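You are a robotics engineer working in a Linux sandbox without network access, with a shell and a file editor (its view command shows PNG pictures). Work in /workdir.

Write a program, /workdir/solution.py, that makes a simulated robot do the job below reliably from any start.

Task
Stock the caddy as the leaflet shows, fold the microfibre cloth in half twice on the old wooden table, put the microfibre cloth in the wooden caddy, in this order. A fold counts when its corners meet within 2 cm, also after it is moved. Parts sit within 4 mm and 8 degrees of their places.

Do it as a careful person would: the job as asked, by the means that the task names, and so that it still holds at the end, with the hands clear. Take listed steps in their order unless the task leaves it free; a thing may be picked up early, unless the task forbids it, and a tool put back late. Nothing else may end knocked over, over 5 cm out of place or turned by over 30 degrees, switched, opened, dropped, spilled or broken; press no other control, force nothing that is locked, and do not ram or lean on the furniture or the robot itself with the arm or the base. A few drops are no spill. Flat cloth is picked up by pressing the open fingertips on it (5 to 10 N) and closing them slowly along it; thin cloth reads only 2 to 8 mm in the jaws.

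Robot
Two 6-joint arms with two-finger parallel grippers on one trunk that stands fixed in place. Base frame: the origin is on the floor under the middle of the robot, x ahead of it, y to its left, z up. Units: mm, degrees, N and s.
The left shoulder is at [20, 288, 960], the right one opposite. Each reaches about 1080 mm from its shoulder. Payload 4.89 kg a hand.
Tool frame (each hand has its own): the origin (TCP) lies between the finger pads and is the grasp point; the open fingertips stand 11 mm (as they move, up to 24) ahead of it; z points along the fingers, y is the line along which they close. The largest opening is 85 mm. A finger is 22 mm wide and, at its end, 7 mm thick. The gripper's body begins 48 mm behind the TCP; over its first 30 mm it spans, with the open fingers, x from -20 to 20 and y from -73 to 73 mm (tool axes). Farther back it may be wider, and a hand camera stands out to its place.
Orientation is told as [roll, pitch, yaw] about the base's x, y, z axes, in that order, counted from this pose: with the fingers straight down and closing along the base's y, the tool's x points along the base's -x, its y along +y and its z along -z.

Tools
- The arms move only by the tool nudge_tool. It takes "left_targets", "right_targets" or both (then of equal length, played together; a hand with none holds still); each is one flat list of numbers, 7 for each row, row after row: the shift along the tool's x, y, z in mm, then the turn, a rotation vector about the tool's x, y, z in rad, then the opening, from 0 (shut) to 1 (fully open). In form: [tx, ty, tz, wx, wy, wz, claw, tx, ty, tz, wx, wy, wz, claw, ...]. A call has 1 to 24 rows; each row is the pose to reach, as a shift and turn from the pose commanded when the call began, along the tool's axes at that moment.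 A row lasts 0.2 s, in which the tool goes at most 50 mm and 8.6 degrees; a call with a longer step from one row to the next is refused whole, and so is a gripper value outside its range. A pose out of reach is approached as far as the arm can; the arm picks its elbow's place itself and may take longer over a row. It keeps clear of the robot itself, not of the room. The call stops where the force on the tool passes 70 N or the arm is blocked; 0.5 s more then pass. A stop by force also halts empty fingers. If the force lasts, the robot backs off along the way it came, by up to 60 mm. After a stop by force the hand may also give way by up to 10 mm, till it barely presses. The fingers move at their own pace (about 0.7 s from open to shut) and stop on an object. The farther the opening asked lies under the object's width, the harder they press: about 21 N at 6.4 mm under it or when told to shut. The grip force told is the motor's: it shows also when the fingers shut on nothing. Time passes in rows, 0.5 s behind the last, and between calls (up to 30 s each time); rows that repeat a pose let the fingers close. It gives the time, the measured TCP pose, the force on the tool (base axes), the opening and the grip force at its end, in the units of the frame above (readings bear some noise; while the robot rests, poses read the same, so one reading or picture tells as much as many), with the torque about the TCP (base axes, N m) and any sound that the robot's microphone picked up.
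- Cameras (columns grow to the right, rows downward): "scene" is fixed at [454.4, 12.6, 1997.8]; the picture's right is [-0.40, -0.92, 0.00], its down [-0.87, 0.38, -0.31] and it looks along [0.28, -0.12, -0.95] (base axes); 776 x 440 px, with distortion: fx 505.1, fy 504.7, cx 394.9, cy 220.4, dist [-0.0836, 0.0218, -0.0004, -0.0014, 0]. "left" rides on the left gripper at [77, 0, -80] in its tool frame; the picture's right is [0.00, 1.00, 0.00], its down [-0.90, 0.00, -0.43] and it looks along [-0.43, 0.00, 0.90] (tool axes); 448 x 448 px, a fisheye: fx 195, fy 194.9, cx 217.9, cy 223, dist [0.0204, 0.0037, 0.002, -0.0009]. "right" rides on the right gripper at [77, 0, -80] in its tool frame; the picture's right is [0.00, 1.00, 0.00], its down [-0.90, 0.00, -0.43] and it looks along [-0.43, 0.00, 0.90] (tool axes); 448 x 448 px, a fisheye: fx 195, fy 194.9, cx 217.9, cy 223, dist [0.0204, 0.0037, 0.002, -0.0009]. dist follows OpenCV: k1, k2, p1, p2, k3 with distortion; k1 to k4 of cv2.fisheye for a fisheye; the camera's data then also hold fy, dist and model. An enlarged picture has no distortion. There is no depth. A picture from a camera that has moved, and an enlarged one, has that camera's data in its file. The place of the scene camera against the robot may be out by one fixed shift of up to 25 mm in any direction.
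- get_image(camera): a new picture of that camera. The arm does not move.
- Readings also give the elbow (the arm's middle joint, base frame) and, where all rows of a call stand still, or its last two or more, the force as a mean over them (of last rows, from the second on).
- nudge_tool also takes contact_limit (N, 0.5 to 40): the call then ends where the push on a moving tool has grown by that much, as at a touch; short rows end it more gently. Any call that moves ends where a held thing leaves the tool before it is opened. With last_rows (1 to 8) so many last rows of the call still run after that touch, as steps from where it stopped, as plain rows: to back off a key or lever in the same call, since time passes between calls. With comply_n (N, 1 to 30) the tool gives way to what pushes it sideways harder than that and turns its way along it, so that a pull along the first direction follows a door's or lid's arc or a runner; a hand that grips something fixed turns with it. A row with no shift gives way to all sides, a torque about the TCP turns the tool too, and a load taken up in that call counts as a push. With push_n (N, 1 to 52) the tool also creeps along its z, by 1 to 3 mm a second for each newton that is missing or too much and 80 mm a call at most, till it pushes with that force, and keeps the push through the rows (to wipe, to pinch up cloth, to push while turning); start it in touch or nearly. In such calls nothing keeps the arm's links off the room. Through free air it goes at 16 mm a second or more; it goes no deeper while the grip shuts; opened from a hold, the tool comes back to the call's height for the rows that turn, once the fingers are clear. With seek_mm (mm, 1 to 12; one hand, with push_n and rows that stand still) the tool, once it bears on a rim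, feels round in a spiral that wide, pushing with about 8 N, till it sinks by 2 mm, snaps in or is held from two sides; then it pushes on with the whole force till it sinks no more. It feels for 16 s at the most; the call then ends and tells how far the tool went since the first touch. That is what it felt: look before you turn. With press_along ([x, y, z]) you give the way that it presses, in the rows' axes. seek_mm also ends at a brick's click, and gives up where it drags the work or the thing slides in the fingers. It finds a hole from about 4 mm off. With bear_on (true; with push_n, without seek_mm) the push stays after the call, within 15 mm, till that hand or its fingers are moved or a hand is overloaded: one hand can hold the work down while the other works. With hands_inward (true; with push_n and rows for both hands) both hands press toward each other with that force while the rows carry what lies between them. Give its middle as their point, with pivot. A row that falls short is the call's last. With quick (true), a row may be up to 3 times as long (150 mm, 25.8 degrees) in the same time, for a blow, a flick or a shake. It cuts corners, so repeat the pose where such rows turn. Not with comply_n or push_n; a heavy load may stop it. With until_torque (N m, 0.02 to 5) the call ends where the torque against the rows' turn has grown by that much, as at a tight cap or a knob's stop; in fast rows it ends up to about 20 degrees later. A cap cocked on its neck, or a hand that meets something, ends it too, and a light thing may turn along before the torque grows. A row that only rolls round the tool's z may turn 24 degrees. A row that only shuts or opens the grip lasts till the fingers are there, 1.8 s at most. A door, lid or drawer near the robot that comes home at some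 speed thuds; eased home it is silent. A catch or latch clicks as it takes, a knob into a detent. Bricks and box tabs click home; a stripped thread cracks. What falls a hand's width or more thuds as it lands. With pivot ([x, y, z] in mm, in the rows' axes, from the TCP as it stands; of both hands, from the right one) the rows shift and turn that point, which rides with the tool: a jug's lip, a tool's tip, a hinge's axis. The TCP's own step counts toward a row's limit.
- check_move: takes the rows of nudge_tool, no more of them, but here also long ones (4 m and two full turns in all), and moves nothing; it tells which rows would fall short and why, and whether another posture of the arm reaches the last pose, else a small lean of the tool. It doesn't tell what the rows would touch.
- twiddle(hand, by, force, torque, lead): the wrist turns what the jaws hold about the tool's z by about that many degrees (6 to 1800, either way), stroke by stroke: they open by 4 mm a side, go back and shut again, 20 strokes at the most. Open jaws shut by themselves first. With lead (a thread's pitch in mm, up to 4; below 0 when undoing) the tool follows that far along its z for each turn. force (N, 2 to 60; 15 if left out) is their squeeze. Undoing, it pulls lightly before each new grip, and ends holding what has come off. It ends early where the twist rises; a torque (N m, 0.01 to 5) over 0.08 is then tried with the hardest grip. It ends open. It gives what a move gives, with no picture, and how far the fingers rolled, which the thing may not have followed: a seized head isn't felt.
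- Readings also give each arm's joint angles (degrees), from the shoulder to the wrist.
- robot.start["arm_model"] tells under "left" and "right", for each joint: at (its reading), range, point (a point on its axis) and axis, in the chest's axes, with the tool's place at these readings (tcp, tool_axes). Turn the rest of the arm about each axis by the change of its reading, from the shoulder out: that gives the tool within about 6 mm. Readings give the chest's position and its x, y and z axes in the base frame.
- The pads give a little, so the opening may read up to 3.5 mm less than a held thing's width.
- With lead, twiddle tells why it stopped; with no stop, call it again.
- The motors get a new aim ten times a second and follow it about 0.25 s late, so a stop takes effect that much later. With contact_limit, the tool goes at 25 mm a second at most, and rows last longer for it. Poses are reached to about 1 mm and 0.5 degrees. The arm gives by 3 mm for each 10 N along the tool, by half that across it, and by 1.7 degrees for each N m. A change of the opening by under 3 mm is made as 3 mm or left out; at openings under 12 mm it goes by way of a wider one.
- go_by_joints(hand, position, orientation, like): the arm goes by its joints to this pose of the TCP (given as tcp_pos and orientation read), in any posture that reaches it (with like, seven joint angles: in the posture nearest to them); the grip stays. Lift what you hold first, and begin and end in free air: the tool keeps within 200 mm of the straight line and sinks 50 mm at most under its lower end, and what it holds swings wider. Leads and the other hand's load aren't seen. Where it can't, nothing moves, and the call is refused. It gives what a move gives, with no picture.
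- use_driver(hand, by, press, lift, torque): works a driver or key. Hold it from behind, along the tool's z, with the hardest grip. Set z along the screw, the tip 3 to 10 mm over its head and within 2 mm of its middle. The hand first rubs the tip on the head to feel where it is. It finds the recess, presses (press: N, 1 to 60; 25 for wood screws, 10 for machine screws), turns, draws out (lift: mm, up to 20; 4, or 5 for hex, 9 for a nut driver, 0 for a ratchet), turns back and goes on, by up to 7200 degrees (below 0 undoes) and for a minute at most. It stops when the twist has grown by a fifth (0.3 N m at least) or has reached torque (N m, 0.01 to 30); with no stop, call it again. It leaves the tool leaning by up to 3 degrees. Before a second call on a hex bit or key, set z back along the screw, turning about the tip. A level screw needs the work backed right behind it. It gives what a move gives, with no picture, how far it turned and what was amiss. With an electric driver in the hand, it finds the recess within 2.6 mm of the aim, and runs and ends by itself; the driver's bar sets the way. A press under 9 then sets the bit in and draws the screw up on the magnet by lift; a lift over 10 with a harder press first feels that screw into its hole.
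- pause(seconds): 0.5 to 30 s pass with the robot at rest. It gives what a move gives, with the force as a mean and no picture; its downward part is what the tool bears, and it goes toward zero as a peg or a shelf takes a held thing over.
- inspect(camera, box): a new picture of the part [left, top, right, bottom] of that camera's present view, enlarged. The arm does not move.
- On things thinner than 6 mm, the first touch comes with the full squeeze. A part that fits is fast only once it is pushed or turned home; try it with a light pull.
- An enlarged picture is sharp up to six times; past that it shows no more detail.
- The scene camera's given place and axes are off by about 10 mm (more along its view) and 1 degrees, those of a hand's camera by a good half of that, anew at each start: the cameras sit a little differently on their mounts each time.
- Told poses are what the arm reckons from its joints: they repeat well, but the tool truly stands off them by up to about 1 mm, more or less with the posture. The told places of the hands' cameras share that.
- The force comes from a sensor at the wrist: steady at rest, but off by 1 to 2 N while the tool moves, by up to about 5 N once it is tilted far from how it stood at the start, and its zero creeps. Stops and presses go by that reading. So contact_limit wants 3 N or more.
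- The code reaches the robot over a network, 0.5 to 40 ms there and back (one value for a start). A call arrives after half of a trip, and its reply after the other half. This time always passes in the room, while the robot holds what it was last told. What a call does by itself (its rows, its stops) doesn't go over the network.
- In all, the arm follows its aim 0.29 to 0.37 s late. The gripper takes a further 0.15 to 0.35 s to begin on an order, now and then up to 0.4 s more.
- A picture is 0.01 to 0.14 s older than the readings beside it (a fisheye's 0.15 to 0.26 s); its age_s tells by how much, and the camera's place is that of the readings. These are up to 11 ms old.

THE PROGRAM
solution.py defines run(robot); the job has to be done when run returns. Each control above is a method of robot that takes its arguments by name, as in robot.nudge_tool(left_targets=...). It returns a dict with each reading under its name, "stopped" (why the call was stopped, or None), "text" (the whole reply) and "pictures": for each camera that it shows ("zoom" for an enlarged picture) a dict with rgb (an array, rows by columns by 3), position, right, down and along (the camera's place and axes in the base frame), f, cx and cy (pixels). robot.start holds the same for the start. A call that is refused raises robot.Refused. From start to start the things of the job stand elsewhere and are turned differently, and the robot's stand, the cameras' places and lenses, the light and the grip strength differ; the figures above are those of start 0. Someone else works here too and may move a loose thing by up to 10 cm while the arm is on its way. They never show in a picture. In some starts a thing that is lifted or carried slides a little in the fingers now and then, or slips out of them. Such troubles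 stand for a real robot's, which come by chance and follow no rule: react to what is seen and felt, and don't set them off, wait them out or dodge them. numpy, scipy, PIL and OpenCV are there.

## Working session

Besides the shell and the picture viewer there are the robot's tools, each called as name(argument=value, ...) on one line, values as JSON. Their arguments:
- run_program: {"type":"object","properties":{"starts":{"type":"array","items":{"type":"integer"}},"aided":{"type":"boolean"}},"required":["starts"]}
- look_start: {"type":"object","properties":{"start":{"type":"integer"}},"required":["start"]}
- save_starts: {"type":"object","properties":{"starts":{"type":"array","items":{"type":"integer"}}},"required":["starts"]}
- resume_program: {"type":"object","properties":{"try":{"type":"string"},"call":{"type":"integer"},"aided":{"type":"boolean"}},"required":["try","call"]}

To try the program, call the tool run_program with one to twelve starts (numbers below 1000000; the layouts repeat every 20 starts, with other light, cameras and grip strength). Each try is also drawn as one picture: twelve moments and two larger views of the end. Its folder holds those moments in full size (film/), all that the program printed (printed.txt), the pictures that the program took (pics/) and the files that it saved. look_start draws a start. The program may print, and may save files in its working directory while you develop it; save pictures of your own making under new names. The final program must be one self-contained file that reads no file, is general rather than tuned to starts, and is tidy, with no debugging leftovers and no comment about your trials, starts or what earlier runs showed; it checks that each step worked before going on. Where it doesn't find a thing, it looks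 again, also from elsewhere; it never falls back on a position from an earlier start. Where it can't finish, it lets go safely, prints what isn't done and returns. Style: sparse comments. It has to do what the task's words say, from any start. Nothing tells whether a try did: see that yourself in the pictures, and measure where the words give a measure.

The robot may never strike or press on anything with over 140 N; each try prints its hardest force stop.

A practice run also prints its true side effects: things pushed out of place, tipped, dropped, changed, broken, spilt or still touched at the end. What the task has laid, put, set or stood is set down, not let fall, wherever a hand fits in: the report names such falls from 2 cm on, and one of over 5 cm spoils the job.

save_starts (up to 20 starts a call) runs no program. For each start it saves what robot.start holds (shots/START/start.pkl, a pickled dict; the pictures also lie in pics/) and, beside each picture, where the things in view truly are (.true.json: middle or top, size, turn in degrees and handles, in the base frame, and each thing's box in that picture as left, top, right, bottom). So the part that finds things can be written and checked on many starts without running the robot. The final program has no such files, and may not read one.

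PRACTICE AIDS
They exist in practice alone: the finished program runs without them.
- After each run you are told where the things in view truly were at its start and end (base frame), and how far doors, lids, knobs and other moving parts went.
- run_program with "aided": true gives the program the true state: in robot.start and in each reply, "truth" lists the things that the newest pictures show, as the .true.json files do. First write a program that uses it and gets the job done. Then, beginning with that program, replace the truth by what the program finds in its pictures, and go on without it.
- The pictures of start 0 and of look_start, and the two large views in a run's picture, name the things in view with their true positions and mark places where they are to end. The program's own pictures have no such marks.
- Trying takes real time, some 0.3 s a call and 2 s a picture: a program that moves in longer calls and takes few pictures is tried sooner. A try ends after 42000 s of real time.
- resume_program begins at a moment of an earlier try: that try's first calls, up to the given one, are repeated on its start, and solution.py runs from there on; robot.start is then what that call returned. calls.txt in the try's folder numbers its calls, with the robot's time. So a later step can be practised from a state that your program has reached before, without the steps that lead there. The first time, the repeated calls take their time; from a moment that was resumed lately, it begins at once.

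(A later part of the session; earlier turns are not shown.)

```bash
cd /workdir && ls && wc -l solution.py && tail -60 solution.py
```

```text
__pycache__
bak
dev
pics
runs
shots
solution.py
start0
1773 solution.py
    def __getattr__(s, name):
        def call(**kw):
            r=getattr(s.r,name)(**kw); NCALL[0]+=1; s.note(r)
            if name in('get_image','inspect'):
                L=s.last; o=L['right_orientation']
                LOG.append(dict(tag=TAG[0],t=L['clock'],n=NCALL[0],pic=next(iter(r['pictures'].values())),p=np.array(L['right_tcp_pos']),R=tool(o[2],o[1],o[0]),w=L['right_gripper_width'],truth=r.get('truth'),left=(L['left_tcp_pos'],L['left_orientation'])))
            return r
        return call
def dump(**kw):
    TT.update(kw); pickle.dump((LOG,TT),open('log.pkl','wb')); open('notes.txt','w').write('\n'.join(OUT)+'\n')
STOCK=True
TUNE={}
_run=run; _B=Bench
class Bench(_B):
    def __init__(s,b): super().__init__(b); BENCH.append(s)
BENCH=[]
if not STOCK: Stocker.stock=lambda s,k:None; Stocker.check=lambda s:None
def run(robot):
    t0=time.process_time()
    try: _run(Spy(robot)); print(corners())
    except Exception: say(traceback.format_exc()); print(traceback.format_exc()[-300:])
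    say('cpu',time.process_time()-t0)
    dump(fix=BENCH[0].body.fix,pose=BENCH[0].caddy.pose,tune=TUNE)
_stock=Stocker.stock; _play=Body.play; RNG=[]; DUE=[None]; ST=[]
def play(b,paths,**options):
    s=ST[0] if ST else None
    if s is None or not s.held or DUE[0] is None or 'right' not in paths: return _play(b,paths,**options)
    path=paths['right']; rng=RNG[0]; kind=s.held.kind; goal=s.bench.caddy.seated(kind).foot
    left=[apart(s.held.moved(p,R).foot,goal) for p,R,_ in path]
    if DUE[0]<=1: DUE[0]=max(6,DUE[0]*left[0])
    cut=[i for i,d in enumerate(left) if d<DUE[0] and path[i][0][2]>b.pos('right')[2]-1e9 and i>=1]
    if not cut: return _play(b,paths,**options)
    stopped=_play(b,{'right':path[:cut[0]+1]},**options)
    if stopped: return stopped
    DUE[0]=None; p,R=s.pose(); claw=(kind.hold[1]+8)/85; foot=s.carried()[0].foot; s.held=None
    b.still({'right':[claw]*3})
    side=at(R[:,1],0)*rng.choice([-1,1])*rng.choice([0,22,30,30])
    if cdist(hand_cloud(85*claw)@R.T+p+side,s.bench.obstacles()).min()>3: b.go({'right':(p+side,)},step=10,contact_limit=8)
    b.go({'right':(b.pos('right')+45*UP,)}); b.robot.pause(seconds=2); b.look(); t=true_of(kind)
    say('DROPPED',kind.name,'from',(foot-s.bench.caddy.top)@s.bench.caddy.frame,'to',(np.array(t['centre'])-s.bench.caddy.top)@s.bench.caddy.frame,t['tilt'])
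    WHERE[0]='%d,%d,%d/%d'%(*(np.array(t['centre'])-s.bench.caddy.top)@s.bench.caddy.frame,t['tilt'])
    raise Retry('dropped')
Body.play=play; WHERE=['']; SEEN=set(); _search=Stocker.search
def search(s,kind,near):
    try: return _search(s,kind,near)
    except Retry:
        t=true_of(kind)
        if t['centre'][2]<740 or not any(x['name'].endswith(kind.name) for e in LOG[-7:] for x in e['truth']): raise Failed('off the table')
        raise
Stocker.search=search
def stock(s,kind):
    ST[:]=[s]
    if not RNG: RNG.append(np.random.default_rng(int(abs(s.body.fix[0])*1e4)))
    WHERE[0]='-'; DUE[0]=RNG[0].uniform(0,1) if KINDS.index(kind)>=2 or RNG[0].uniform()<.3 else None
    t0=CLOCK[0]
    try: _stock(s,kind); res='ok'
    except Failed as e: res=f'FAILED {e}'; s.set_down()
    DUE[0]=None; say('RESULT',kind.name,WHERE[0],res,CLOCK[0]-t0)
    if WHERE[0]!='-' or res!='ok': print(kind.name.split()[-1],WHERE[0],res,int(CLOCK[0]-t0),end='; ')
Stocker.stock=stock; Stocker.check=lambda s:None; Folder.bring_to=lambda s,n:None
```

run_program(starts=[700,701,702,703,704,705,706,707,708,709,710,711], aided=true)

```text
start 700: the program ran to its end; ended at 906 s after 311 calls; force stops 0; side effects: cd brush on the floor; picture: runs/073_start700/film.png
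truly, at the start (base frame, mm): wooden caddy middle [730.0, -178.0, 765.0], turned -90.0 degrees; orange screw jar middle [574.0, -337.0, 780.0], turned 13.0 degrees; green grease tub middle [591.0, -418.0, 776.0], turned -176.0 degrees; blue cleaner can middle [662.0, -322.0, 806.0], turned -71.0 degrees; yellow oil bottle middle [955.0, -360.0, 801.0], turned -166.0 degrees; small black torch middle [817.0, -436.0, 809.0], turned 41.0 degrees; red round brush middle [727.0, -393.0, 803.0], turned -77.0 degrees; microfibre cloth middle [700.0, 125.0, 753.0], its own corners [[553.0, 310.0, 754.0], [519.0, -11.0, 753.0], [839.0, -53.0, 754.0], [874.0, 269.0, 753.0]], 100% lying open; old wooden table top [890.0, 150.0, 750.0], turned -90.0 degrees; wooden caddy top [676.0, -178.0, 756.0], turned -90.0 degrees
truly, at the end (base frame, mm): wooden caddy middle [730.0, -178.0, 765.0], turned -90.0 degrees; orange screw jar middle [850.0, -238.0, 786.0], turned 13.0 degrees; green grease tub middle [853.0, -122.0, 782.0], turned -176.0 degrees; blue cleaner can middle [805.0, -178.0, 812.0], turned -60.0 degrees; yellow oil bottle middle [798.0, -255.0, 807.0], turned 108.0 degrees; small black torch middle [897.0, -166.0, 824.0], turned 62.0 degrees; red round brush middle [381.0, -438.0, 11.0], turned 43.0 degrees; microfibre cloth middle [700.0, 125.0, 753.0], its own corners [[553.0, 310.0, 754.0], [519.0, -11.0, 753.0], [839.0, -53.0, 754.0], [874.0, 269.0, 753.0]], 100% lying open; old wooden table top [890.0, 150.0, 750.0], turned -90.0 degrees; wooden caddy top [676.0, -178.0, 756.0], turned -90.0 degrees; vice jaw middle [490.0, 630.0, 820.0], slid to 0.0 (shut 0.0, open 80.0); vice screw bar middle [415.0, 630.0, 796.0], turned to 0.0 degrees (shut 0.0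, open 200.0)
truly, parts that move: vice jaw slides from 0 (shut) to 80 (open) mm: 0 at the start, 0 to 0 on the way, 0 at the end; vice screw bar turns from 0 (shut) to 200 (open) degrees: 0 at the start, 0 to 0 on the way, 0 at the end
can -58,-135,26/0 ok 64; bottle 156,-144,21/0 ok 74; torch 151,19,48/23 FAILED it is not where it was 545; brush -345,-262,-768/90 FAILED off the table 83; Done: the caddy is stocked, and the cloth lies in it, folded twice.
519,-11,753 874,269,753 553,310,754 839,-53,754 max462

start 701: the program ran to its end; ended at 529 s after 221 calls; force stops 0; side effects: cd torch on the floor; picture: runs/073_start701/film.png
truly, at the start (base frame, mm): wooden caddy middle [698.0, -45.0, 765.0], turned -90.0 degrees; orange screw jar middle [534.0, -260.0, 780.0], turned -48.0 degrees; green grease tub middle [734.0, -195.0, 776.0], turned 138.0 degrees; blue cleaner can middle [920.0, -193.0, 806.0], turned 117.0 degrees; yellow oil bottle middle [842.0, -247.0, 801.0], turned -49.0 degrees; small black torch middle [916.0, -115.0, 809.0], turned 91.0 degrees; red round brush middle [605.0, -225.0, 803.0], turned -70.0 degrees; microfibre cloth middle [760.0, 253.0, 753.0], its own corners [[575.0, 400.0, 754.0], [613.0, 79.0, 753.0], [934.0, 111.0, 754.0], [896.0, 432.0, 753.0]], 100% lying open; old wooden table top [890.0, 300.0, 750.0], turned -90.0 degrees; wooden caddy top [643.0, -45.0, 756.0], turned -90.0 degrees
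truly, at the end (base frame, mm): wooden caddy middle [698.0, -45.0, 765.0], turned -90.0 degrees; orange screw jar middle [818.0, -104.0, 786.0], turned -49.0 degrees; green grease tub middle [820.0, 12.0, 782.0], turned 100.0 degrees; blue cleaner can middle [775.0, -46.0, 812.0], turned 105.0 degrees; yellow oil bottle middle [767.0, -122.0, 807.0], turned -89.0 degrees; red round brush middle [768.0, 30.0, 809.0], turned 6.0 degrees; microfibre cloth middle [760.0, 253.0, 753.0], its own corners [[575.0, 400.0, 754.0], [613.0, 79.0, 753.0], [934.0, 111.0, 754.0], [896.0, 432.0, 753.0]], 100% lying open; old wooden table top [890.0, 300.0, 750.0], turned -90.0 degrees; wooden caddy top [644.0, -45.0, 756.0], turned -90.0 degrees; leaflet middle [1098.0, 178.0, 883.0], turned -100.0 degrees; vice jaw middle [490.0, 780.0, 820.0], slid to 0.0 (shut 0.0, open 80.0); vice screw bar middle [415.0, 780.0, 796.0], turned to 0.0 degrees (shut 0.0, open 200.0)
truly, parts that move: vice jaw slides from 0 (shut) to 80 (open) mm: 0 at the start, 0 to 0 on the way, 0 at the end; vice screw bar turns from 0 (shut) to 200 (open) degrees: 0 at the start, 0 to 0 on the way, 0 at the end
can 79,-98,56/0 ok 68; bottle 75,-130,21/0 ok 72; torch - FAILED off the table 158; brush -14,-6,29/0 ok 77; Done: the caddy is stocked, and the cloth lies in it, folded twice.
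613,79,753 896,432,753 575,400,754 934,111,754 max460

start 702: the program ran to its end; ended at 1110 s after 385 calls; force stops 0; side effects: cd torch on the floor; picture: runs/073_start702/film.png
truly, at the start (base frame, mm): wooden caddy middle [631.0, -246.0, 765.0], turned -91.0 degrees; orange screw jar middle [488.0, -464.0, 780.0], turned 3.0 degrees; green grease tub middle [612.0, -403.0, 776.0], turned -90.0 degrees; blue cleaner can middle [855.0, -442.0, 806.0], turned 109.0 degrees; yellow oil bottle middle [487.0, -388.0, 801.0], turned 18.0 degrees; small black torch middle [702.0, -410.0, 809.0], turned 39.0 degrees; red round brush middle [553.0, -385.0, 803.0], turned -89.0 degrees; microfibre cloth middle [661.0, 97.0, 753.0], its own corners [[479.0, 248.0, 754.0], [510.0, -73.0, 753.0], [832.0, -49.0, 754.0], [801.0, 273.0, 753.0]], 100% lying open; old wooden table top [840.0, 100.0, 750.0], turned -90.0 degrees; wooden caddy top [576.0, -245.0, 756.0], turned -91.0 degrees; tumbler middle [750.0, 450.0, 796.0], turned -90.0 degrees
truly, at the end (base frame, mm): wooden caddy middle [629.0, -246.0, 765.0], turned -91.0 degrees; orange screw jar middle [696.0, -415.0, 778.0], turned 120.0 degrees; green grease tub middle [753.0, -192.0, 782.0], turned -90.0 degrees; blue cleaner can middle [705.0, -249.0, 812.0], turned 20.0 degrees; yellow oil bottle middle [696.0, -323.0, 807.0], turned 6.0 degrees; small black torch middle [787.0, -648.0, 15.0], turned 3.0 degrees; red round brush middle [700.0, -173.0, 809.0], turned -41.0 degrees; microfibre cloth middle [661.0, 97.0, 753.0], its own corners [[479.0, 248.0, 754.0], [510.0, -73.0, 753.0], [832.0, -49.0, 754.0], [801.0, 273.0, 753.0]], 100% lying open; old wooden table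 top [840.0, 100.0, 750.0], turned -90.0 degrees; wooden caddy top [575.0, -245.0, 756.0], turned -91.0 degrees; vice jaw middle [440.0, 580.0, 820.0], slid to 0.0 (shut 0.0, open 80.0); vice screw bar middle [365.0, 580.0, 796.0], turned to 0.0 degrees (shut 0.0, open 200.0); leaflet middle [1005.0, -156.0, 883.0], turned -101.0 degrees
truly, parts that move: vice jaw slides from 0 (shut) to 80 (open) mm: 0 at the start, 0 to 0 on the way, 0 at the end; vice screw bar turns from 0 (shut) to 200 (open) degrees: 0 at the start, 0 to 0 on the way, 0 at the end
jar 70,-166,-2/89 FAILED it is not where it was 531; can 204,-30,-11/90 ok 199; bottle -37,-13,-9/90 ok 105; torch - FAILED off the table 108; brush -57,-114,22/0 ok 78; Done: the caddy is stocked, and the cloth lies in it, folded twice.
510,-73,753 801,273,753 479,248,754 832,-49,754 max461

start 703: the program ran to its end; ended at 530 s after 254 calls; force stops 0; side effects: none; picture: runs/073_start703/film.png
truly, at the start (base frame, mm): wooden caddy middle [668.0, -184.0, 765.0], turned -92.0 degrees; orange screw jar middle [842.0, -378.0, 780.0], turned -126.0 degrees; green grease tub middle [531.0, -407.0, 776.0], turned -71.0 degrees; blue cleaner can middle [654.0, -363.0, 806.0], turned -85.0 degrees; yellow oil bottle middle [725.0, -339.0, 801.0], turned 103.0 degrees; small black torch middle [462.0, -405.0, 809.0], turned -10.0 degrees; red round brush middle [686.0, -415.0, 803.0], turned -128.0 degrees; microfibre cloth middle [697.0, 112.0, 753.0], its own corners [[503.0, 248.0, 754.0], [561.0, -70.0, 753.0], [879.0, -19.0, 754.0], [822.0, 299.0, 753.0]], 100% lying open; old wooden table top [840.0, 150.0, 750.0], turned -90.0 degrees; wooden caddy top [614.0, -182.0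, 756.0], turned -92.0 degrees
truly, at the end (base frame, mm): wooden caddy middle [666.0, -190.0, 765.0], turned -93.0 degrees; orange screw jar middle [783.0, -254.0, 786.0], turned -126.0 degrees; green grease tub middle [792.0, -138.0, 782.0], turned -146.0 degrees; blue cleaner can middle [742.0, -194.0, 812.0], turned -72.0 degrees; yellow oil bottle middle [731.0, -270.0, 807.0], turned 111.0 degrees; small black torch middle [805.0, -196.0, 815.0], turned -50.0 degrees; red round brush middle [738.0, -117.0, 809.0], turned 130.0 degrees; microfibre cloth middle [697.0, 112.0, 753.0], its own corners [[503.0, 248.0, 754.0], [561.0, -70.0, 753.0], [879.0, -19.0, 754.0], [822.0, 299.0, 753.0]], 100% lying open; old wooden table top [840.0, 150.0, 750.0], turned -90.0 degrees; wooden caddy top [612.0, -187.0, 756.0], turned -93.0 degrees; vice jaw middle [440.0, 630.0, 820.0], slid to 0.0 (shut 0.0, open 80.0); vice screw bar middle [365.0, 630.0, 796.0], turned to 0.0 degrees (shut 0.0, open 200.0); leaflet middle [1000.0, -1.0, 883.0], turned -100.0 degrees; tumbler middle [750.0, 500.0, 796.0], turned -90.0 degrees
truly, parts that move: vice jaw slides from 0 (shut) to 80 (open) mm: 0 at the start, 0 to 0 on the way, 0 at the end; vice screw bar turns from 0 (shut) to 200 (open) degrees: 0 at the start, 0 to 0 on the way, 0 at the end
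tub -83,-180,-4/0 ok 126; can 64,-42,55/0 ok 68; bottle 69,-95,50/0 ok 63; torch 188,-85,28/0 ok 88; brush 36,-138,-2/70 ok 107; Done: the caddy is stocked, and the cloth lies in it, folded twice.
561,-70,753 822,299,753 503,248,754 879,-19,754 max461

start 704: the program ran to its end; ended at 1160 s after 419 calls; force stops 0; side effects: none; picture: runs/073_start704/film.png
truly, at the start (base frame, mm): wooden caddy middle [690.0, -135.0, 765.0], turned -87.0 degrees; orange screw jar middle [495.0, -327.0, 780.0], turned 145.0 degrees; green grease tub middle [587.0, -296.0, 776.0], turned -70.0 degrees; blue cleaner can middle [974.0, -211.0, 806.0], turned -67.0 degrees; yellow oil bottle middle [783.0, -374.0, 801.0], turned -39.0 degrees; small black torch middle [867.0, -293.0, 809.0], turned 1.0 degrees; red round brush middle [705.0, -288.0, 803.0], turned -92.0 degrees; microfibre cloth middle [668.0, 205.0, 753.0], its own corners [[465.0, 327.0, 754.0], [546.0, 14.0, 753.0], [860.0, 87.0, 754.0], [779.0, 401.0, 753.0]], 100% lying open; old wooden table top [840.0, 200.0, 750.0], turned -90.0 degrees; wooden caddy top [636.0, -138.0, 756.0], turned -87.0 degrees; leaflet middle [1027.0, 82.0, 883.0], turned -96.0 degrees
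truly, at the end (base frame, mm): wooden caddy middle [695.0, -138.0, 765.0], turned -86.0 degrees; orange screw jar middle [819.0, -188.0, 786.0], turned 130.0 degrees; green grease tub middle [811.0, -64.0, 797.0], turned -51.0 degrees; blue cleaner can middle [771.0, -133.0, 812.0], turned -67.0 degrees; yellow oil bottle middle [774.0, -257.0, 786.0], turned 24.0 degrees; small black torch middle [856.0, -233.0, 801.0], turned 10.0 degrees; red round brush middle [758.0, -58.0, 809.0], turned -38.0 degrees; microfibre cloth middle [668.0, 205.0, 753.0], its own corners [[465.0, 327.0, 754.0], [546.0, 14.0, 753.0], [860.0, 87.0, 754.0], [779.0, 401.0, 753.0]], 100% lying open; old wooden table top [840.0, 200.0, 750.0], turned -90.0 degrees; wooden caddy top [641.0, -141.0, 756.0], turned -86.0 degrees; leaflet middle [1027.0, 82.0, 883.0], turned -96.0 degrees; vice jaw middle [440.0, 680.0, 820.0], slid to 0.0 (shut 0.0, open 80.0); tumbler middle [750.0, 550.0, 796.0], turned -90.0 degrees
truly, parts that move: vice jaw slides from 0 (shut) to 80 (open) mm: 0 at the start, 0 to 0 on the way, 0 at the end; vice screw bar turns from 0 (shut) to 200 (open) degrees: 0 at the start, 0 to 0 on the way, 0 at the end
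jar -44,-188,-1/89 ok 124; tub 120,66,17/42 ok 52; can 184,-20,26/0 ok 70; bottle 72,-48,36/40 ok 96; torch 155,-104,21/42 FAILED there is no room for the fingers 462; brush 25,-161,-18/90 ok 327; Done: the caddy is stocked, and the cloth lies in it, folded twice.
546,14,753 779,401,753 465,327,754 860,87,754 max462

start 705: the program ran to its end; ended at 660 s after 275 calls; force stops 0; side effects: none; picture: runs/073_start705/film.png
truly, at the start (base frame, mm): wooden caddy middle [678.0, -143.0, 765.0], turned -90.0 degrees; orange screw jar middle [522.0, -328.0, 780.0], turned 2.0 degrees; green grease tub middle [644.0, -310.0, 776.0], turned -93.0 degrees; blue cleaner can middle [912.0, -334.0, 806.0], turned 153.0 degrees; yellow oil bottle middle [834.0, -379.0, 801.0], turned -28.0 degrees; small black torch middle [756.0, -325.0, 809.0], turned -168.0 degrees; red round brush middle [729.0, -376.0, 803.0], turned -82.0 degrees; microfibre cloth middle [680.0, 223.0, 753.0], its own corners [[509.0, 386.0, 754.0], [518.0, 63.0, 753.0], [841.0, 66.0, 754.0], [832.0, 389.0, 753.0]], 100% lying open; old wooden table top [840.0, 200.0, 750.0], turned -90.0 degrees; wooden caddy top [624.0, -143.0, 756.0], turned -90.0 degrees; leaflet middle [1016.0, 86.0, 883.0], turned -79.0 degrees
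truly, at the end (base frame, mm): wooden caddy middle [678.0, -143.0, 765.0], turned -90.0 degrees; orange screw jar middle [798.0, -199.0, 786.0], turned -163.0 degrees; green grease tub middle [799.0, -83.0, 782.0], turned 4.0 degrees; blue cleaner can middle [753.0, -142.0, 812.0], turned 108.0 degrees; yellow oil bottle middle [747.0, -219.0, 807.0], turned -48.0 degrees; small black torch middle [816.0, -141.0, 815.0], turned 167.0 degrees; red round brush middle [746.0, -67.0, 809.0], turned -144.0 degrees; microfibre cloth middle [680.0, 223.0, 753.0], its own corners [[509.0, 386.0, 754.0], [518.0, 63.0, 753.0], [841.0, 66.0, 754.0], [832.0, 389.0, 753.0]], 100% lying open; old wooden table top [840.0, 200.0, 750.0], turned -90.0 degrees; wooden caddy top [623.0, -143.0, 756.0], turned -90.0 degrees; vice jaw middle [440.0, 680.0, 820.0], slid to 0.0 (shut 0.0, open 80.0); leaflet middle [1016.0, 86.0, 883.0], turned -79.0 degrees; vice screw bar middle [365.0, 680.0, 796.0], turned to 0.0 degrees (shut 0.0, open 200.0); tumbler middle [750.0, 550.0, 796.0], turned -90.0 degrees
truly, parts that move: vice jaw slides from 0 (shut) to 80 (open) mm: 0 at the start, 0 to 0 on the way, 0 at the end; vice screw bar turns from 0 (shut) to 200 (open) degrees: 0 at the start, 0 to 0 on the way, 0 at the end
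jar -173,-162,-2/89 ok 122; tub -26,-47,0/89 ok 104; can 7,3,7/106 ok 140; bottle 138,-168,-15/90 ok 100; torch 178,-42,28/0 ok 76; brush 20,-35,28/0 ok 89; Done: the caddy is stocked, and the cloth lies in it, folded twice.
518,63,753 832,389,753 509,386,754 841,66,754 max461

start 706: the program ran to its end; ended at 558 s after 242 calls; force stops 0; side effects: none; picture: runs/073_start706/film.png
truly, at the start (base frame, mm): wooden caddy middle [722.0, -184.0, 765.0], turned -87.0 degrees; orange screw jar middle [534.0, -348.0, 780.0], turned 60.0 degrees; green grease tub middle [743.0, -342.0, 776.0], turned -72.0 degrees; blue cleaner can middle [561.0, -428.0, 806.0], turned -101.0 degrees; yellow oil bottle middle [938.0, -328.0, 801.0], turned 58.0 degrees; small black torch middle [796.0, -415.0, 809.0], turned -5.0 degrees; red round brush middle [677.0, -394.0, 803.0], turned -95.0 degrees; microfibre cloth middle [721.0, 116.0, 753.0], its own corners [[570.0, 298.0, 754.0], [543.0, -24.0, 753.0], [863.0, -59.0, 754.0], [892.0, 264.0, 753.0]], 100% lying open; old wooden table top [890.0, 150.0, 750.0], turned -90.0 degrees; wooden caddy top [668.0, -186.0, 756.0], turned -87.0 degrees
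truly, at the end (base frame, mm): wooden caddy middle [722.0, -184.0, 765.0], turned -87.0 degrees; orange screw jar middle [844.0, -235.0, 786.0], turned 59.0 degrees; green grease tub middle [841.0, -121.0, 782.0], turned -71.0 degrees; blue cleaner can middle [798.0, -181.0, 812.0], turned -101.0 degrees; yellow oil bottle middle [795.0, -255.0, 807.0], turned 20.0 degrees; small black torch middle [860.0, -176.0, 815.0], turned -21.0 degrees; red round brush middle [787.0, -105.0, 809.0], turned -101.0 degrees; microfibre cloth middle [721.0, 116.0, 753.0], its own corners [[570.0, 298.0, 754.0], [543.0, -24.0, 753.0], [863.0, -59.0, 754.0], [892.0, 264.0, 753.0]], 100% lying open; old wooden table top [890.0, 150.0, 750.0], turned -90.0 degrees; wooden caddy top [668.0, -186.0, 756.0], turned -87.0 degrees; leaflet middle [1054.0, -37.0, 883.0], turned -92.0 degrees; vice jaw middle [490.0, 630.0, 820.0], slid to 0.0 (shut 0.0, open 80.0); vice screw bar middle [415.0, 630.0, 796.0], turned to 0.0 degrees (shut 0.0, open 200.0)
truly, parts that move: vice jaw slides from 0 (shut) to 80 (open) mm: 0 at the start, 0 to 0 on the way, 0 at the end; vice screw bar turns from 0 (shut) to 200 (open) degrees: 0 at the start, 0 to 0 on the way, 0 at the end
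tub 66,-34,26/0 ok 76; can 77,-1,32/0 ok 49; bottle 113,-204,-14/90 ok 150; torch 181,-43,29/0 ok 70; brush 3,-242,-18/90 ok 100; Done: the caddy is stocked, and the cloth lies in it, folded twice.
543,-24,753 892,264,753 570,298,754 863,-59,754 max461

start 707: the program ran to its end; ended at 633 s after 284 calls; force stops 0; side effects: none; picture: runs/073_start707/film.png
truly, at the start (base frame, mm): wooden caddy middle [748.0, -131.0, 765.0], turned -89.0 degrees; orange screw jar middle [688.0, -296.0, 780.0], turned 10.0 degrees; green grease tub middle [828.0, -351.0, 776.0], turned 2.0 degrees; blue cleaner can middle [762.0, -304.0, 806.0], turned -98.0 degrees; yellow oil bottle middle [910.0, -368.0, 801.0], turned -10.0 degrees; small black torch middle [855.0, -276.0, 809.0], turned -133.0 degrees; red round brush middle [769.0, -367.0, 803.0], turned -93.0 degrees; microfibre cloth middle [753.0, 187.0, 753.0], its own corners [[569.0, 336.0, 754.0], [604.0, 15.0, 753.0], [926.0, 43.0, 754.0], [891.0, 365.0, 753.0]], 100% lying open; old wooden table top [940.0, 200.0, 750.0], turned -90.0 degrees; wooden caddy top [694.0, -132.0, 756.0], turned -89.0 degrees
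truly, at the end (base frame, mm): wooden caddy middle [748.0, -131.0, 765.0], turned -89.0 degrees; orange screw jar middle [869.0, -187.0, 786.0], turned 3.0 degrees; green grease tub middle [869.0, -72.0, 782.0], turned 28.0 degrees; blue cleaner can middle [825.0, -130.0, 812.0], turned 5.0 degrees; yellow oil bottle middle [818.0, -206.0, 807.0], turned 58.0 degrees; small black torch middle [887.0, -127.0, 815.0], turned -161.0 degrees; red round brush middle [816.0, -54.0, 809.0], turned 11.0 degrees; microfibre cloth middle [753.0, 187.0, 753.0], its own corners [[569.0, 336.0, 754.0], [604.0, 15.0, 753.0], [926.0, 43.0, 754.0], [891.0, 365.0, 753.0]], 100% lying open; old wooden table top [940.0, 200.0, 750.0], turned -90.0 degrees; wooden caddy top [694.0, -132.0, 756.0], turned -89.0 degrees; leaflet middle [1087.0, -85.0, 883.0], turned -97.0 degrees; vice jaw middle [540.0, 680.0, 820.0], slid to 0.0 (shut 0.0, open 80.0); vice screw bar middle [465.0, 680.0, 796.0], turned to 0.0 degrees (shut 0.0, open 200.0)
truly, parts that move: vice jaw slides from 0 (shut) to 80 (open) mm: 0 at the start, 0 to 0 on the way, 0 at the end; vice screw bar turns from 0 (shut) to 200 (open) degrees: 0 at the start, 0 to 0 on the way, 0 at the end
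jar 65,-67,28/0 ok 85; tub 143,7,24/0 ok 89; can -22,-63,-6/90 ok 120; bottle 64,-189,19/0 ok 102; torch 164,-142,-17/88 ok 108; brush -31,-264,-20/90 ok 100; Done: the caddy is stocked, and the cloth lies in it, folded twice.
604,15,753 891,365,753 569,336,754 926,43,754 max461

start 708: the program ran to its end; ended at 578 s after 262 calls; force stops 0; side effects: none; picture: runs/073_start708/film.png
truly, at the start (base frame, mm): wooden caddy middle [687.0, -43.0, 765.0], turned -90.0 degrees; orange screw jar middle [584.0, -208.0, 780.0], turned 5.0 degrees; green grease tub middle [775.0, -261.0, 776.0], turned -66.0 degrees; blue cleaner can middle [899.0, -132.0, 806.0], turned -12.0 degrees; yellow oil bottle middle [995.0, -226.0, 801.0], turned -85.0 degrees; small black torch middle [900.0, -206.0, 809.0], turned -12.0 degrees; red round brush middle [700.0, -234.0, 803.0], turned -113.0 degrees; microfibre cloth middle [721.0, 296.0, 753.0], its own corners [[572.0, 480.0, 754.0], [540.0, 158.0, 753.0], [860.0, 119.0, 754.0], [893.0, 441.0, 753.0]], 100% lying open; old wooden table top [890.0, 300.0, 750.0], turned -90.0 degrees; wooden caddy top [633.0, -42.0, 756.0], turned -90.0 degrees
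truly, at the end (base frame, mm): wooden caddy middle [687.0, -43.0, 765.0], turned -90.0 degrees; orange screw jar middle [806.0, -101.0, 786.0], turned 5.0 degrees; green grease tub middle [809.0, 14.0, 782.0], turned -65.0 degrees; blue cleaner can middle [762.0, -44.0, 812.0], turned 59.0 degrees; yellow oil bottle middle [755.0, -119.0, 807.0], turned -146.0 degrees; small black torch middle [825.0, -43.0, 815.0], turned -46.0 degrees; red round brush middle [755.0, 33.0, 809.0], turned 126.0 degrees; microfibre cloth middle [721.0, 296.0, 753.0], its own corners [[572.0, 480.0, 754.0], [540.0, 158.0, 753.0], [860.0, 119.0, 754.0], [893.0, 441.0, 753.0]], 100% lying open; old wooden table top [890.0, 300.0, 750.0], turned -90.0 degrees; wooden caddy top [633.0, -42.0, 756.0], turned -90.0 degrees; leaflet middle [1077.0, 83.0, 883.0], turned -81.0 degrees; vice jaw middle [490.0, 780.0, 820.0], slid to 0.0 (shut 0.0, open 80.0); vice screw bar middle [415.0, 780.0, 796.0], turned to 0.0 degrees (shut 0.0, open 200.0)
truly, parts that move: vice jaw slides from 0 (shut) to 80 (open) mm: 0 at the start, 0 to 0 on the way, 0 at the end; vice screw bar turns from 0 (shut) to 200 (open) degrees: 0 at the start, 0 to 0 on the way, 0 at the end
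can 248,-10,-12/90 ok 151; bottle 109,-193,-16/90 ok 150; torch 180,-38,27/0 ok 76; brush 23,-182,21/0 ok 79; Done: the caddy is stocked, and the cloth lies in it, folded twice.
540,158,753 893,441,753 572,480,754 860,119,754 max461

start 709: the program ran to its end; ended at 666 s after 275 calls; force stops 0; side effects: none; picture: runs/073_start709/film.png
truly, at the start (base frame, mm): wooden caddy middle [632.0, -157.0, 765.0], turned -90.0 degrees; orange screw jar middle [569.0, -312.0, 780.0], turned -98.0 degrees; green grease tub middle [712.0, -386.0, 776.0], turned 70.0 degrees; blue cleaner can middle [868.0, -179.0, 806.0], turned 130.0 degrees; yellow oil bottle middle [847.0, -265.0, 801.0], turned -93.0 degrees; small black torch middle [488.0, -312.0, 809.0], turned 94.0 degrees; red round brush middle [657.0, -316.0, 803.0], turned -118.0 degrees; microfibre cloth middle [659.0, 183.0, 753.0], its own corners [[518.0, 373.0, 754.0], [473.0, 52.0, 753.0], [792.0, 1.0, 754.0], [837.0, 322.0, 753.0]], 100% lying open; old wooden table top [840.0, 200.0, 750.0], turned -90.0 degrees; wooden caddy top [578.0, -157.0, 756.0], turned -90.0 degrees
truly, at the end (base frame, mm): wooden caddy middle [633.0, -157.0, 765.0], turned -90.0 degrees; orange screw jar middle [753.0, -216.0, 786.0], turned -98.0 degrees; green grease tub middle [756.0, -100.0, 782.0], turned 69.0 degrees; blue cleaner can middle [708.0, -158.0, 812.0], turned 135.0 degrees; yellow oil bottle middle [702.0, -234.0, 807.0], turned 32.0 degrees; small black torch middle [491.0, -221.0, 785.0], turned 121.0 degrees; red round brush middle [703.0, -81.0, 809.0], turned 135.0 degrees; microfibre cloth middle [659.0, 183.0, 753.0], its own corners [[518.0, 373.0, 754.0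], [473.0, 52.0, 753.0], [792.0, 1.0, 754.0], [837.0, 322.0, 753.0]], 100% lying open; old wooden table top [840.0, 200.0, 750.0], turned -90.0 degrees; wooden caddy top [578.0, -157.0, 756.0], turned -90.0 degrees; vice jaw middle [440.0, 680.0, 820.0], slid to 0.0 (shut 0.0, open 80.0); vice screw bar middle [365.0, 680.0, 796.0], turned to 0.0 degrees (shut 0.0, open 200.0); leaflet middle [1036.0, 39.0, 883.0], turned -96.0 degrees; tumbler middle [750.0, 550.0, 796.0], turned -90.0 degrees
truly, parts that move: vice jaw slides from 0 (shut) to 80 (open) mm: 0 at the start, 0 to 0 on the way, 0 at the end; vice screw bar turns from 0 (shut) to 200 (open) degrees: 0 at the start, 0 to 0 on the way, 0 at the end
can 214,-17,25/0 ok 66; bottle 91,-164,-15/90 ok 103; torch -142,-64,4/104 FAILED there is no room for the fingers 285; brush 19,-45,28/0 ok 80; Done: the caddy is stocked, and the cloth lies in it, folded twice.
473,52,753 837,322,753 518,373,754 792,1,754 max462

start 710: the program ran to its end; ended at 681 s after 281 calls; force stops 0; side effects: cd oil on the floor; picture: runs/073_start710/film.png
truly, at the start (base frame, mm): wooden caddy middle [647.0, -142.0, 765.0], turned -94.0 degrees; orange screw jar middle [500.0, -357.0, 780.0], turned 4.0 degrees; green grease tub middle [593.0, -309.0, 776.0], turned -87.0 degrees; blue cleaner can middle [942.0, -284.0, 806.0], turned -117.0 degrees; yellow oil bottle middle [750.0, -327.0, 801.0], turned -107.0 degrees; small black torch middle [821.0, -343.0, 809.0], turned 50.0 degrees; red round brush middle [695.0, -335.0, 803.0], turned -109.0 degrees; microfibre cloth middle [701.0, 159.0, 753.0], its own corners [[510.0, 300.0, 754.0], [561.0, -20.0, 753.0], [880.0, 24.0, 754.0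], [831.0, 343.0, 753.0]], 100% lying open; old wooden table top [840.0, 200.0, 750.0], turned -90.0 degrees; wooden caddy top [593.0, -138.0, 756.0], turned -94.0 degrees
truly, at the end (base frame, mm): wooden caddy middle [647.0, -141.0, 765.0], turned -94.0 degrees; orange screw jar middle [763.0, -207.0, 786.0], turned 109.0 degrees; green grease tub middle [772.0, -83.0, 797.0], turned -111.0 degrees; blue cleaner can middle [723.0, -146.0, 812.0], turned 63.0 degrees; yellow oil bottle middle [560.0, -493.0, 15.0], turned -167.0 degrees; small black torch middle [786.0, -149.0, 815.0], turned -4.0 degrees; red round brush middle [722.0, -69.0, 809.0], turned -8.0 degrees; microfibre cloth middle [701.0, 159.0, 753.0], its own corners [[510.0, 300.0, 754.0], [561.0, -20.0, 753.0], [880.0, 24.0, 754.0], [831.0, 343.0, 753.0]], 100% lying open; old wooden table top [840.0, 200.0, 750.0], turned -90.0 degrees; wooden caddy top [593.0, -138.0, 756.0], turned -94.0 degrees; vice jaw middle [440.0, 680.0, 820.0], slid to 0.0 (shut 0.0, open 80.0); vice screw bar middle [365.0, 680.0, 796.0], turned to 0.0 degrees (shut 0.0, open 200.0); leaflet middle [1043.0, 25.0, 883.0], turned -81.0 degrees; tumbler middle [750.0, 550.0, 796.0], turned -90.0 degrees
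truly, parts that move: vice jaw slides from 0 (shut) to 80 (open) mm: 0 at the start, 0 to 0 on the way, 0 at the end; vice screw bar turns from 0 (shut) to 200 (open) degrees: 0 at the start, 0 to 0 on the way, 0 at the end
jar -153,-167,-2/89 ok 115; tub 119,64,16/55 ok 63; can 274,-57,-11/90 ok 155; bottle -66,-358,-765/90 FAILED off the table 83; torch 146,-9,58/0 ok 143; brush -26,-166,-19/90 ok 94; Done: the caddy is stocked, and the cloth lies in it, folded twice.
561,-20,753 831,343,753 510,300,754 880,24,754 max461

start 711: the program ran to its end; ended at 1480 s after 519 calls; force stops 0; side effects: none; picture: runs/073_start711/film.png
truly, at the start (base frame, mm): wooden caddy middle [634.0, -137.0, 765.0], turned -91.0 degrees; orange screw jar middle [497.0, -357.0, 780.0], turned -84.0 degrees; green grease tub middle [939.0, -339.0, 776.0], turned 121.0 degrees; blue cleaner can middle [583.0, -302.0, 806.0], turned 85.0 degrees; yellow oil bottle middle [909.0, -257.0, 801.0], turned 168.0 degrees; small black torch middle [702.0, -299.0, 809.0], turned 6.0 degrees; red round brush middle [758.0, -348.0, 803.0], turned -66.0 degrees; microfibre cloth middle [666.0, 176.0, 753.0], its own corners [[497.0, 342.0, 754.0], [502.0, 18.0, 753.0], [825.0, 17.0, 754.0], [820.0, 340.0, 753.0]], 100% lying open; old wooden table top [840.0, 200.0, 750.0], turned -90.0 degrees; wooden caddy top [580.0, -135.0, 756.0], turned -91.0 degrees; tumbler middle [750.0, 550.0, 796.0], turned -90.0 degrees
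truly, at the end (base frame, mm): wooden caddy middle [634.0, -137.0, 765.0], turned -92.0 degrees; orange screw jar middle [753.0, -197.0, 786.0], turned -84.0 degrees; green grease tub middle [757.0, -81.0, 782.0], turned 122.0 degrees; blue cleaner can middle [710.0, -139.0, 812.0], turned 94.0 degrees; yellow oil bottle middle [700.0, -215.0, 807.0], turned 95.0 degrees; small black torch middle [576.0, -134.0, 771.0], turned 90.0 degrees; red round brush middle [705.0, -62.0, 809.0], turned 64.0 degrees; microfibre cloth middle [666.0, 176.0, 753.0], its own corners [[497.0, 342.0, 754.0], [502.0, 18.0, 753.0], [825.0, 17.0, 754.0], [820.0, 340.0, 753.0]], 100% lying open; old wooden table top [840.0, 200.0, 750.0], turned -90.0 degrees; wooden caddy top [579.0, -135.0, 756.0], turned -92.0 degrees; vice jaw middle [440.0, 680.0, 820.0], slid to 0.0 (shut 0.0, open 80.0); vice screw bar middle [365.0, 680.0, 796.0], turned to 0.0 degrees (shut 0.0, open 200.0); leaflet middle [1034.0, 55.0, 883.0], turned -77.0 degrees; tumbler middle [750.0, 550.0, 796.0], turned -90.0 degrees
truly, parts that move: vice jaw slides from 0 (shut) to 80 (open) mm: 0 at the start, 0 to 0 on the way, 0 at the end; vice screw bar turns from 0 (shut) to 200 (open) degrees: 0 at the start, 0 to 0 on the way, 0 at the end
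can -16,-137,26/0 ok 71; bottle 204,-120,21/0 ok 77; torch 314,-19,-14/88 FAILED it does not keep still 1020; brush 187,-56,23/0 ok 109; Done: the caddy is stocked, and the cloth lies in it, folded twice.
502,18,753 820,340,753 497,342,754 825,17,754 max461
```

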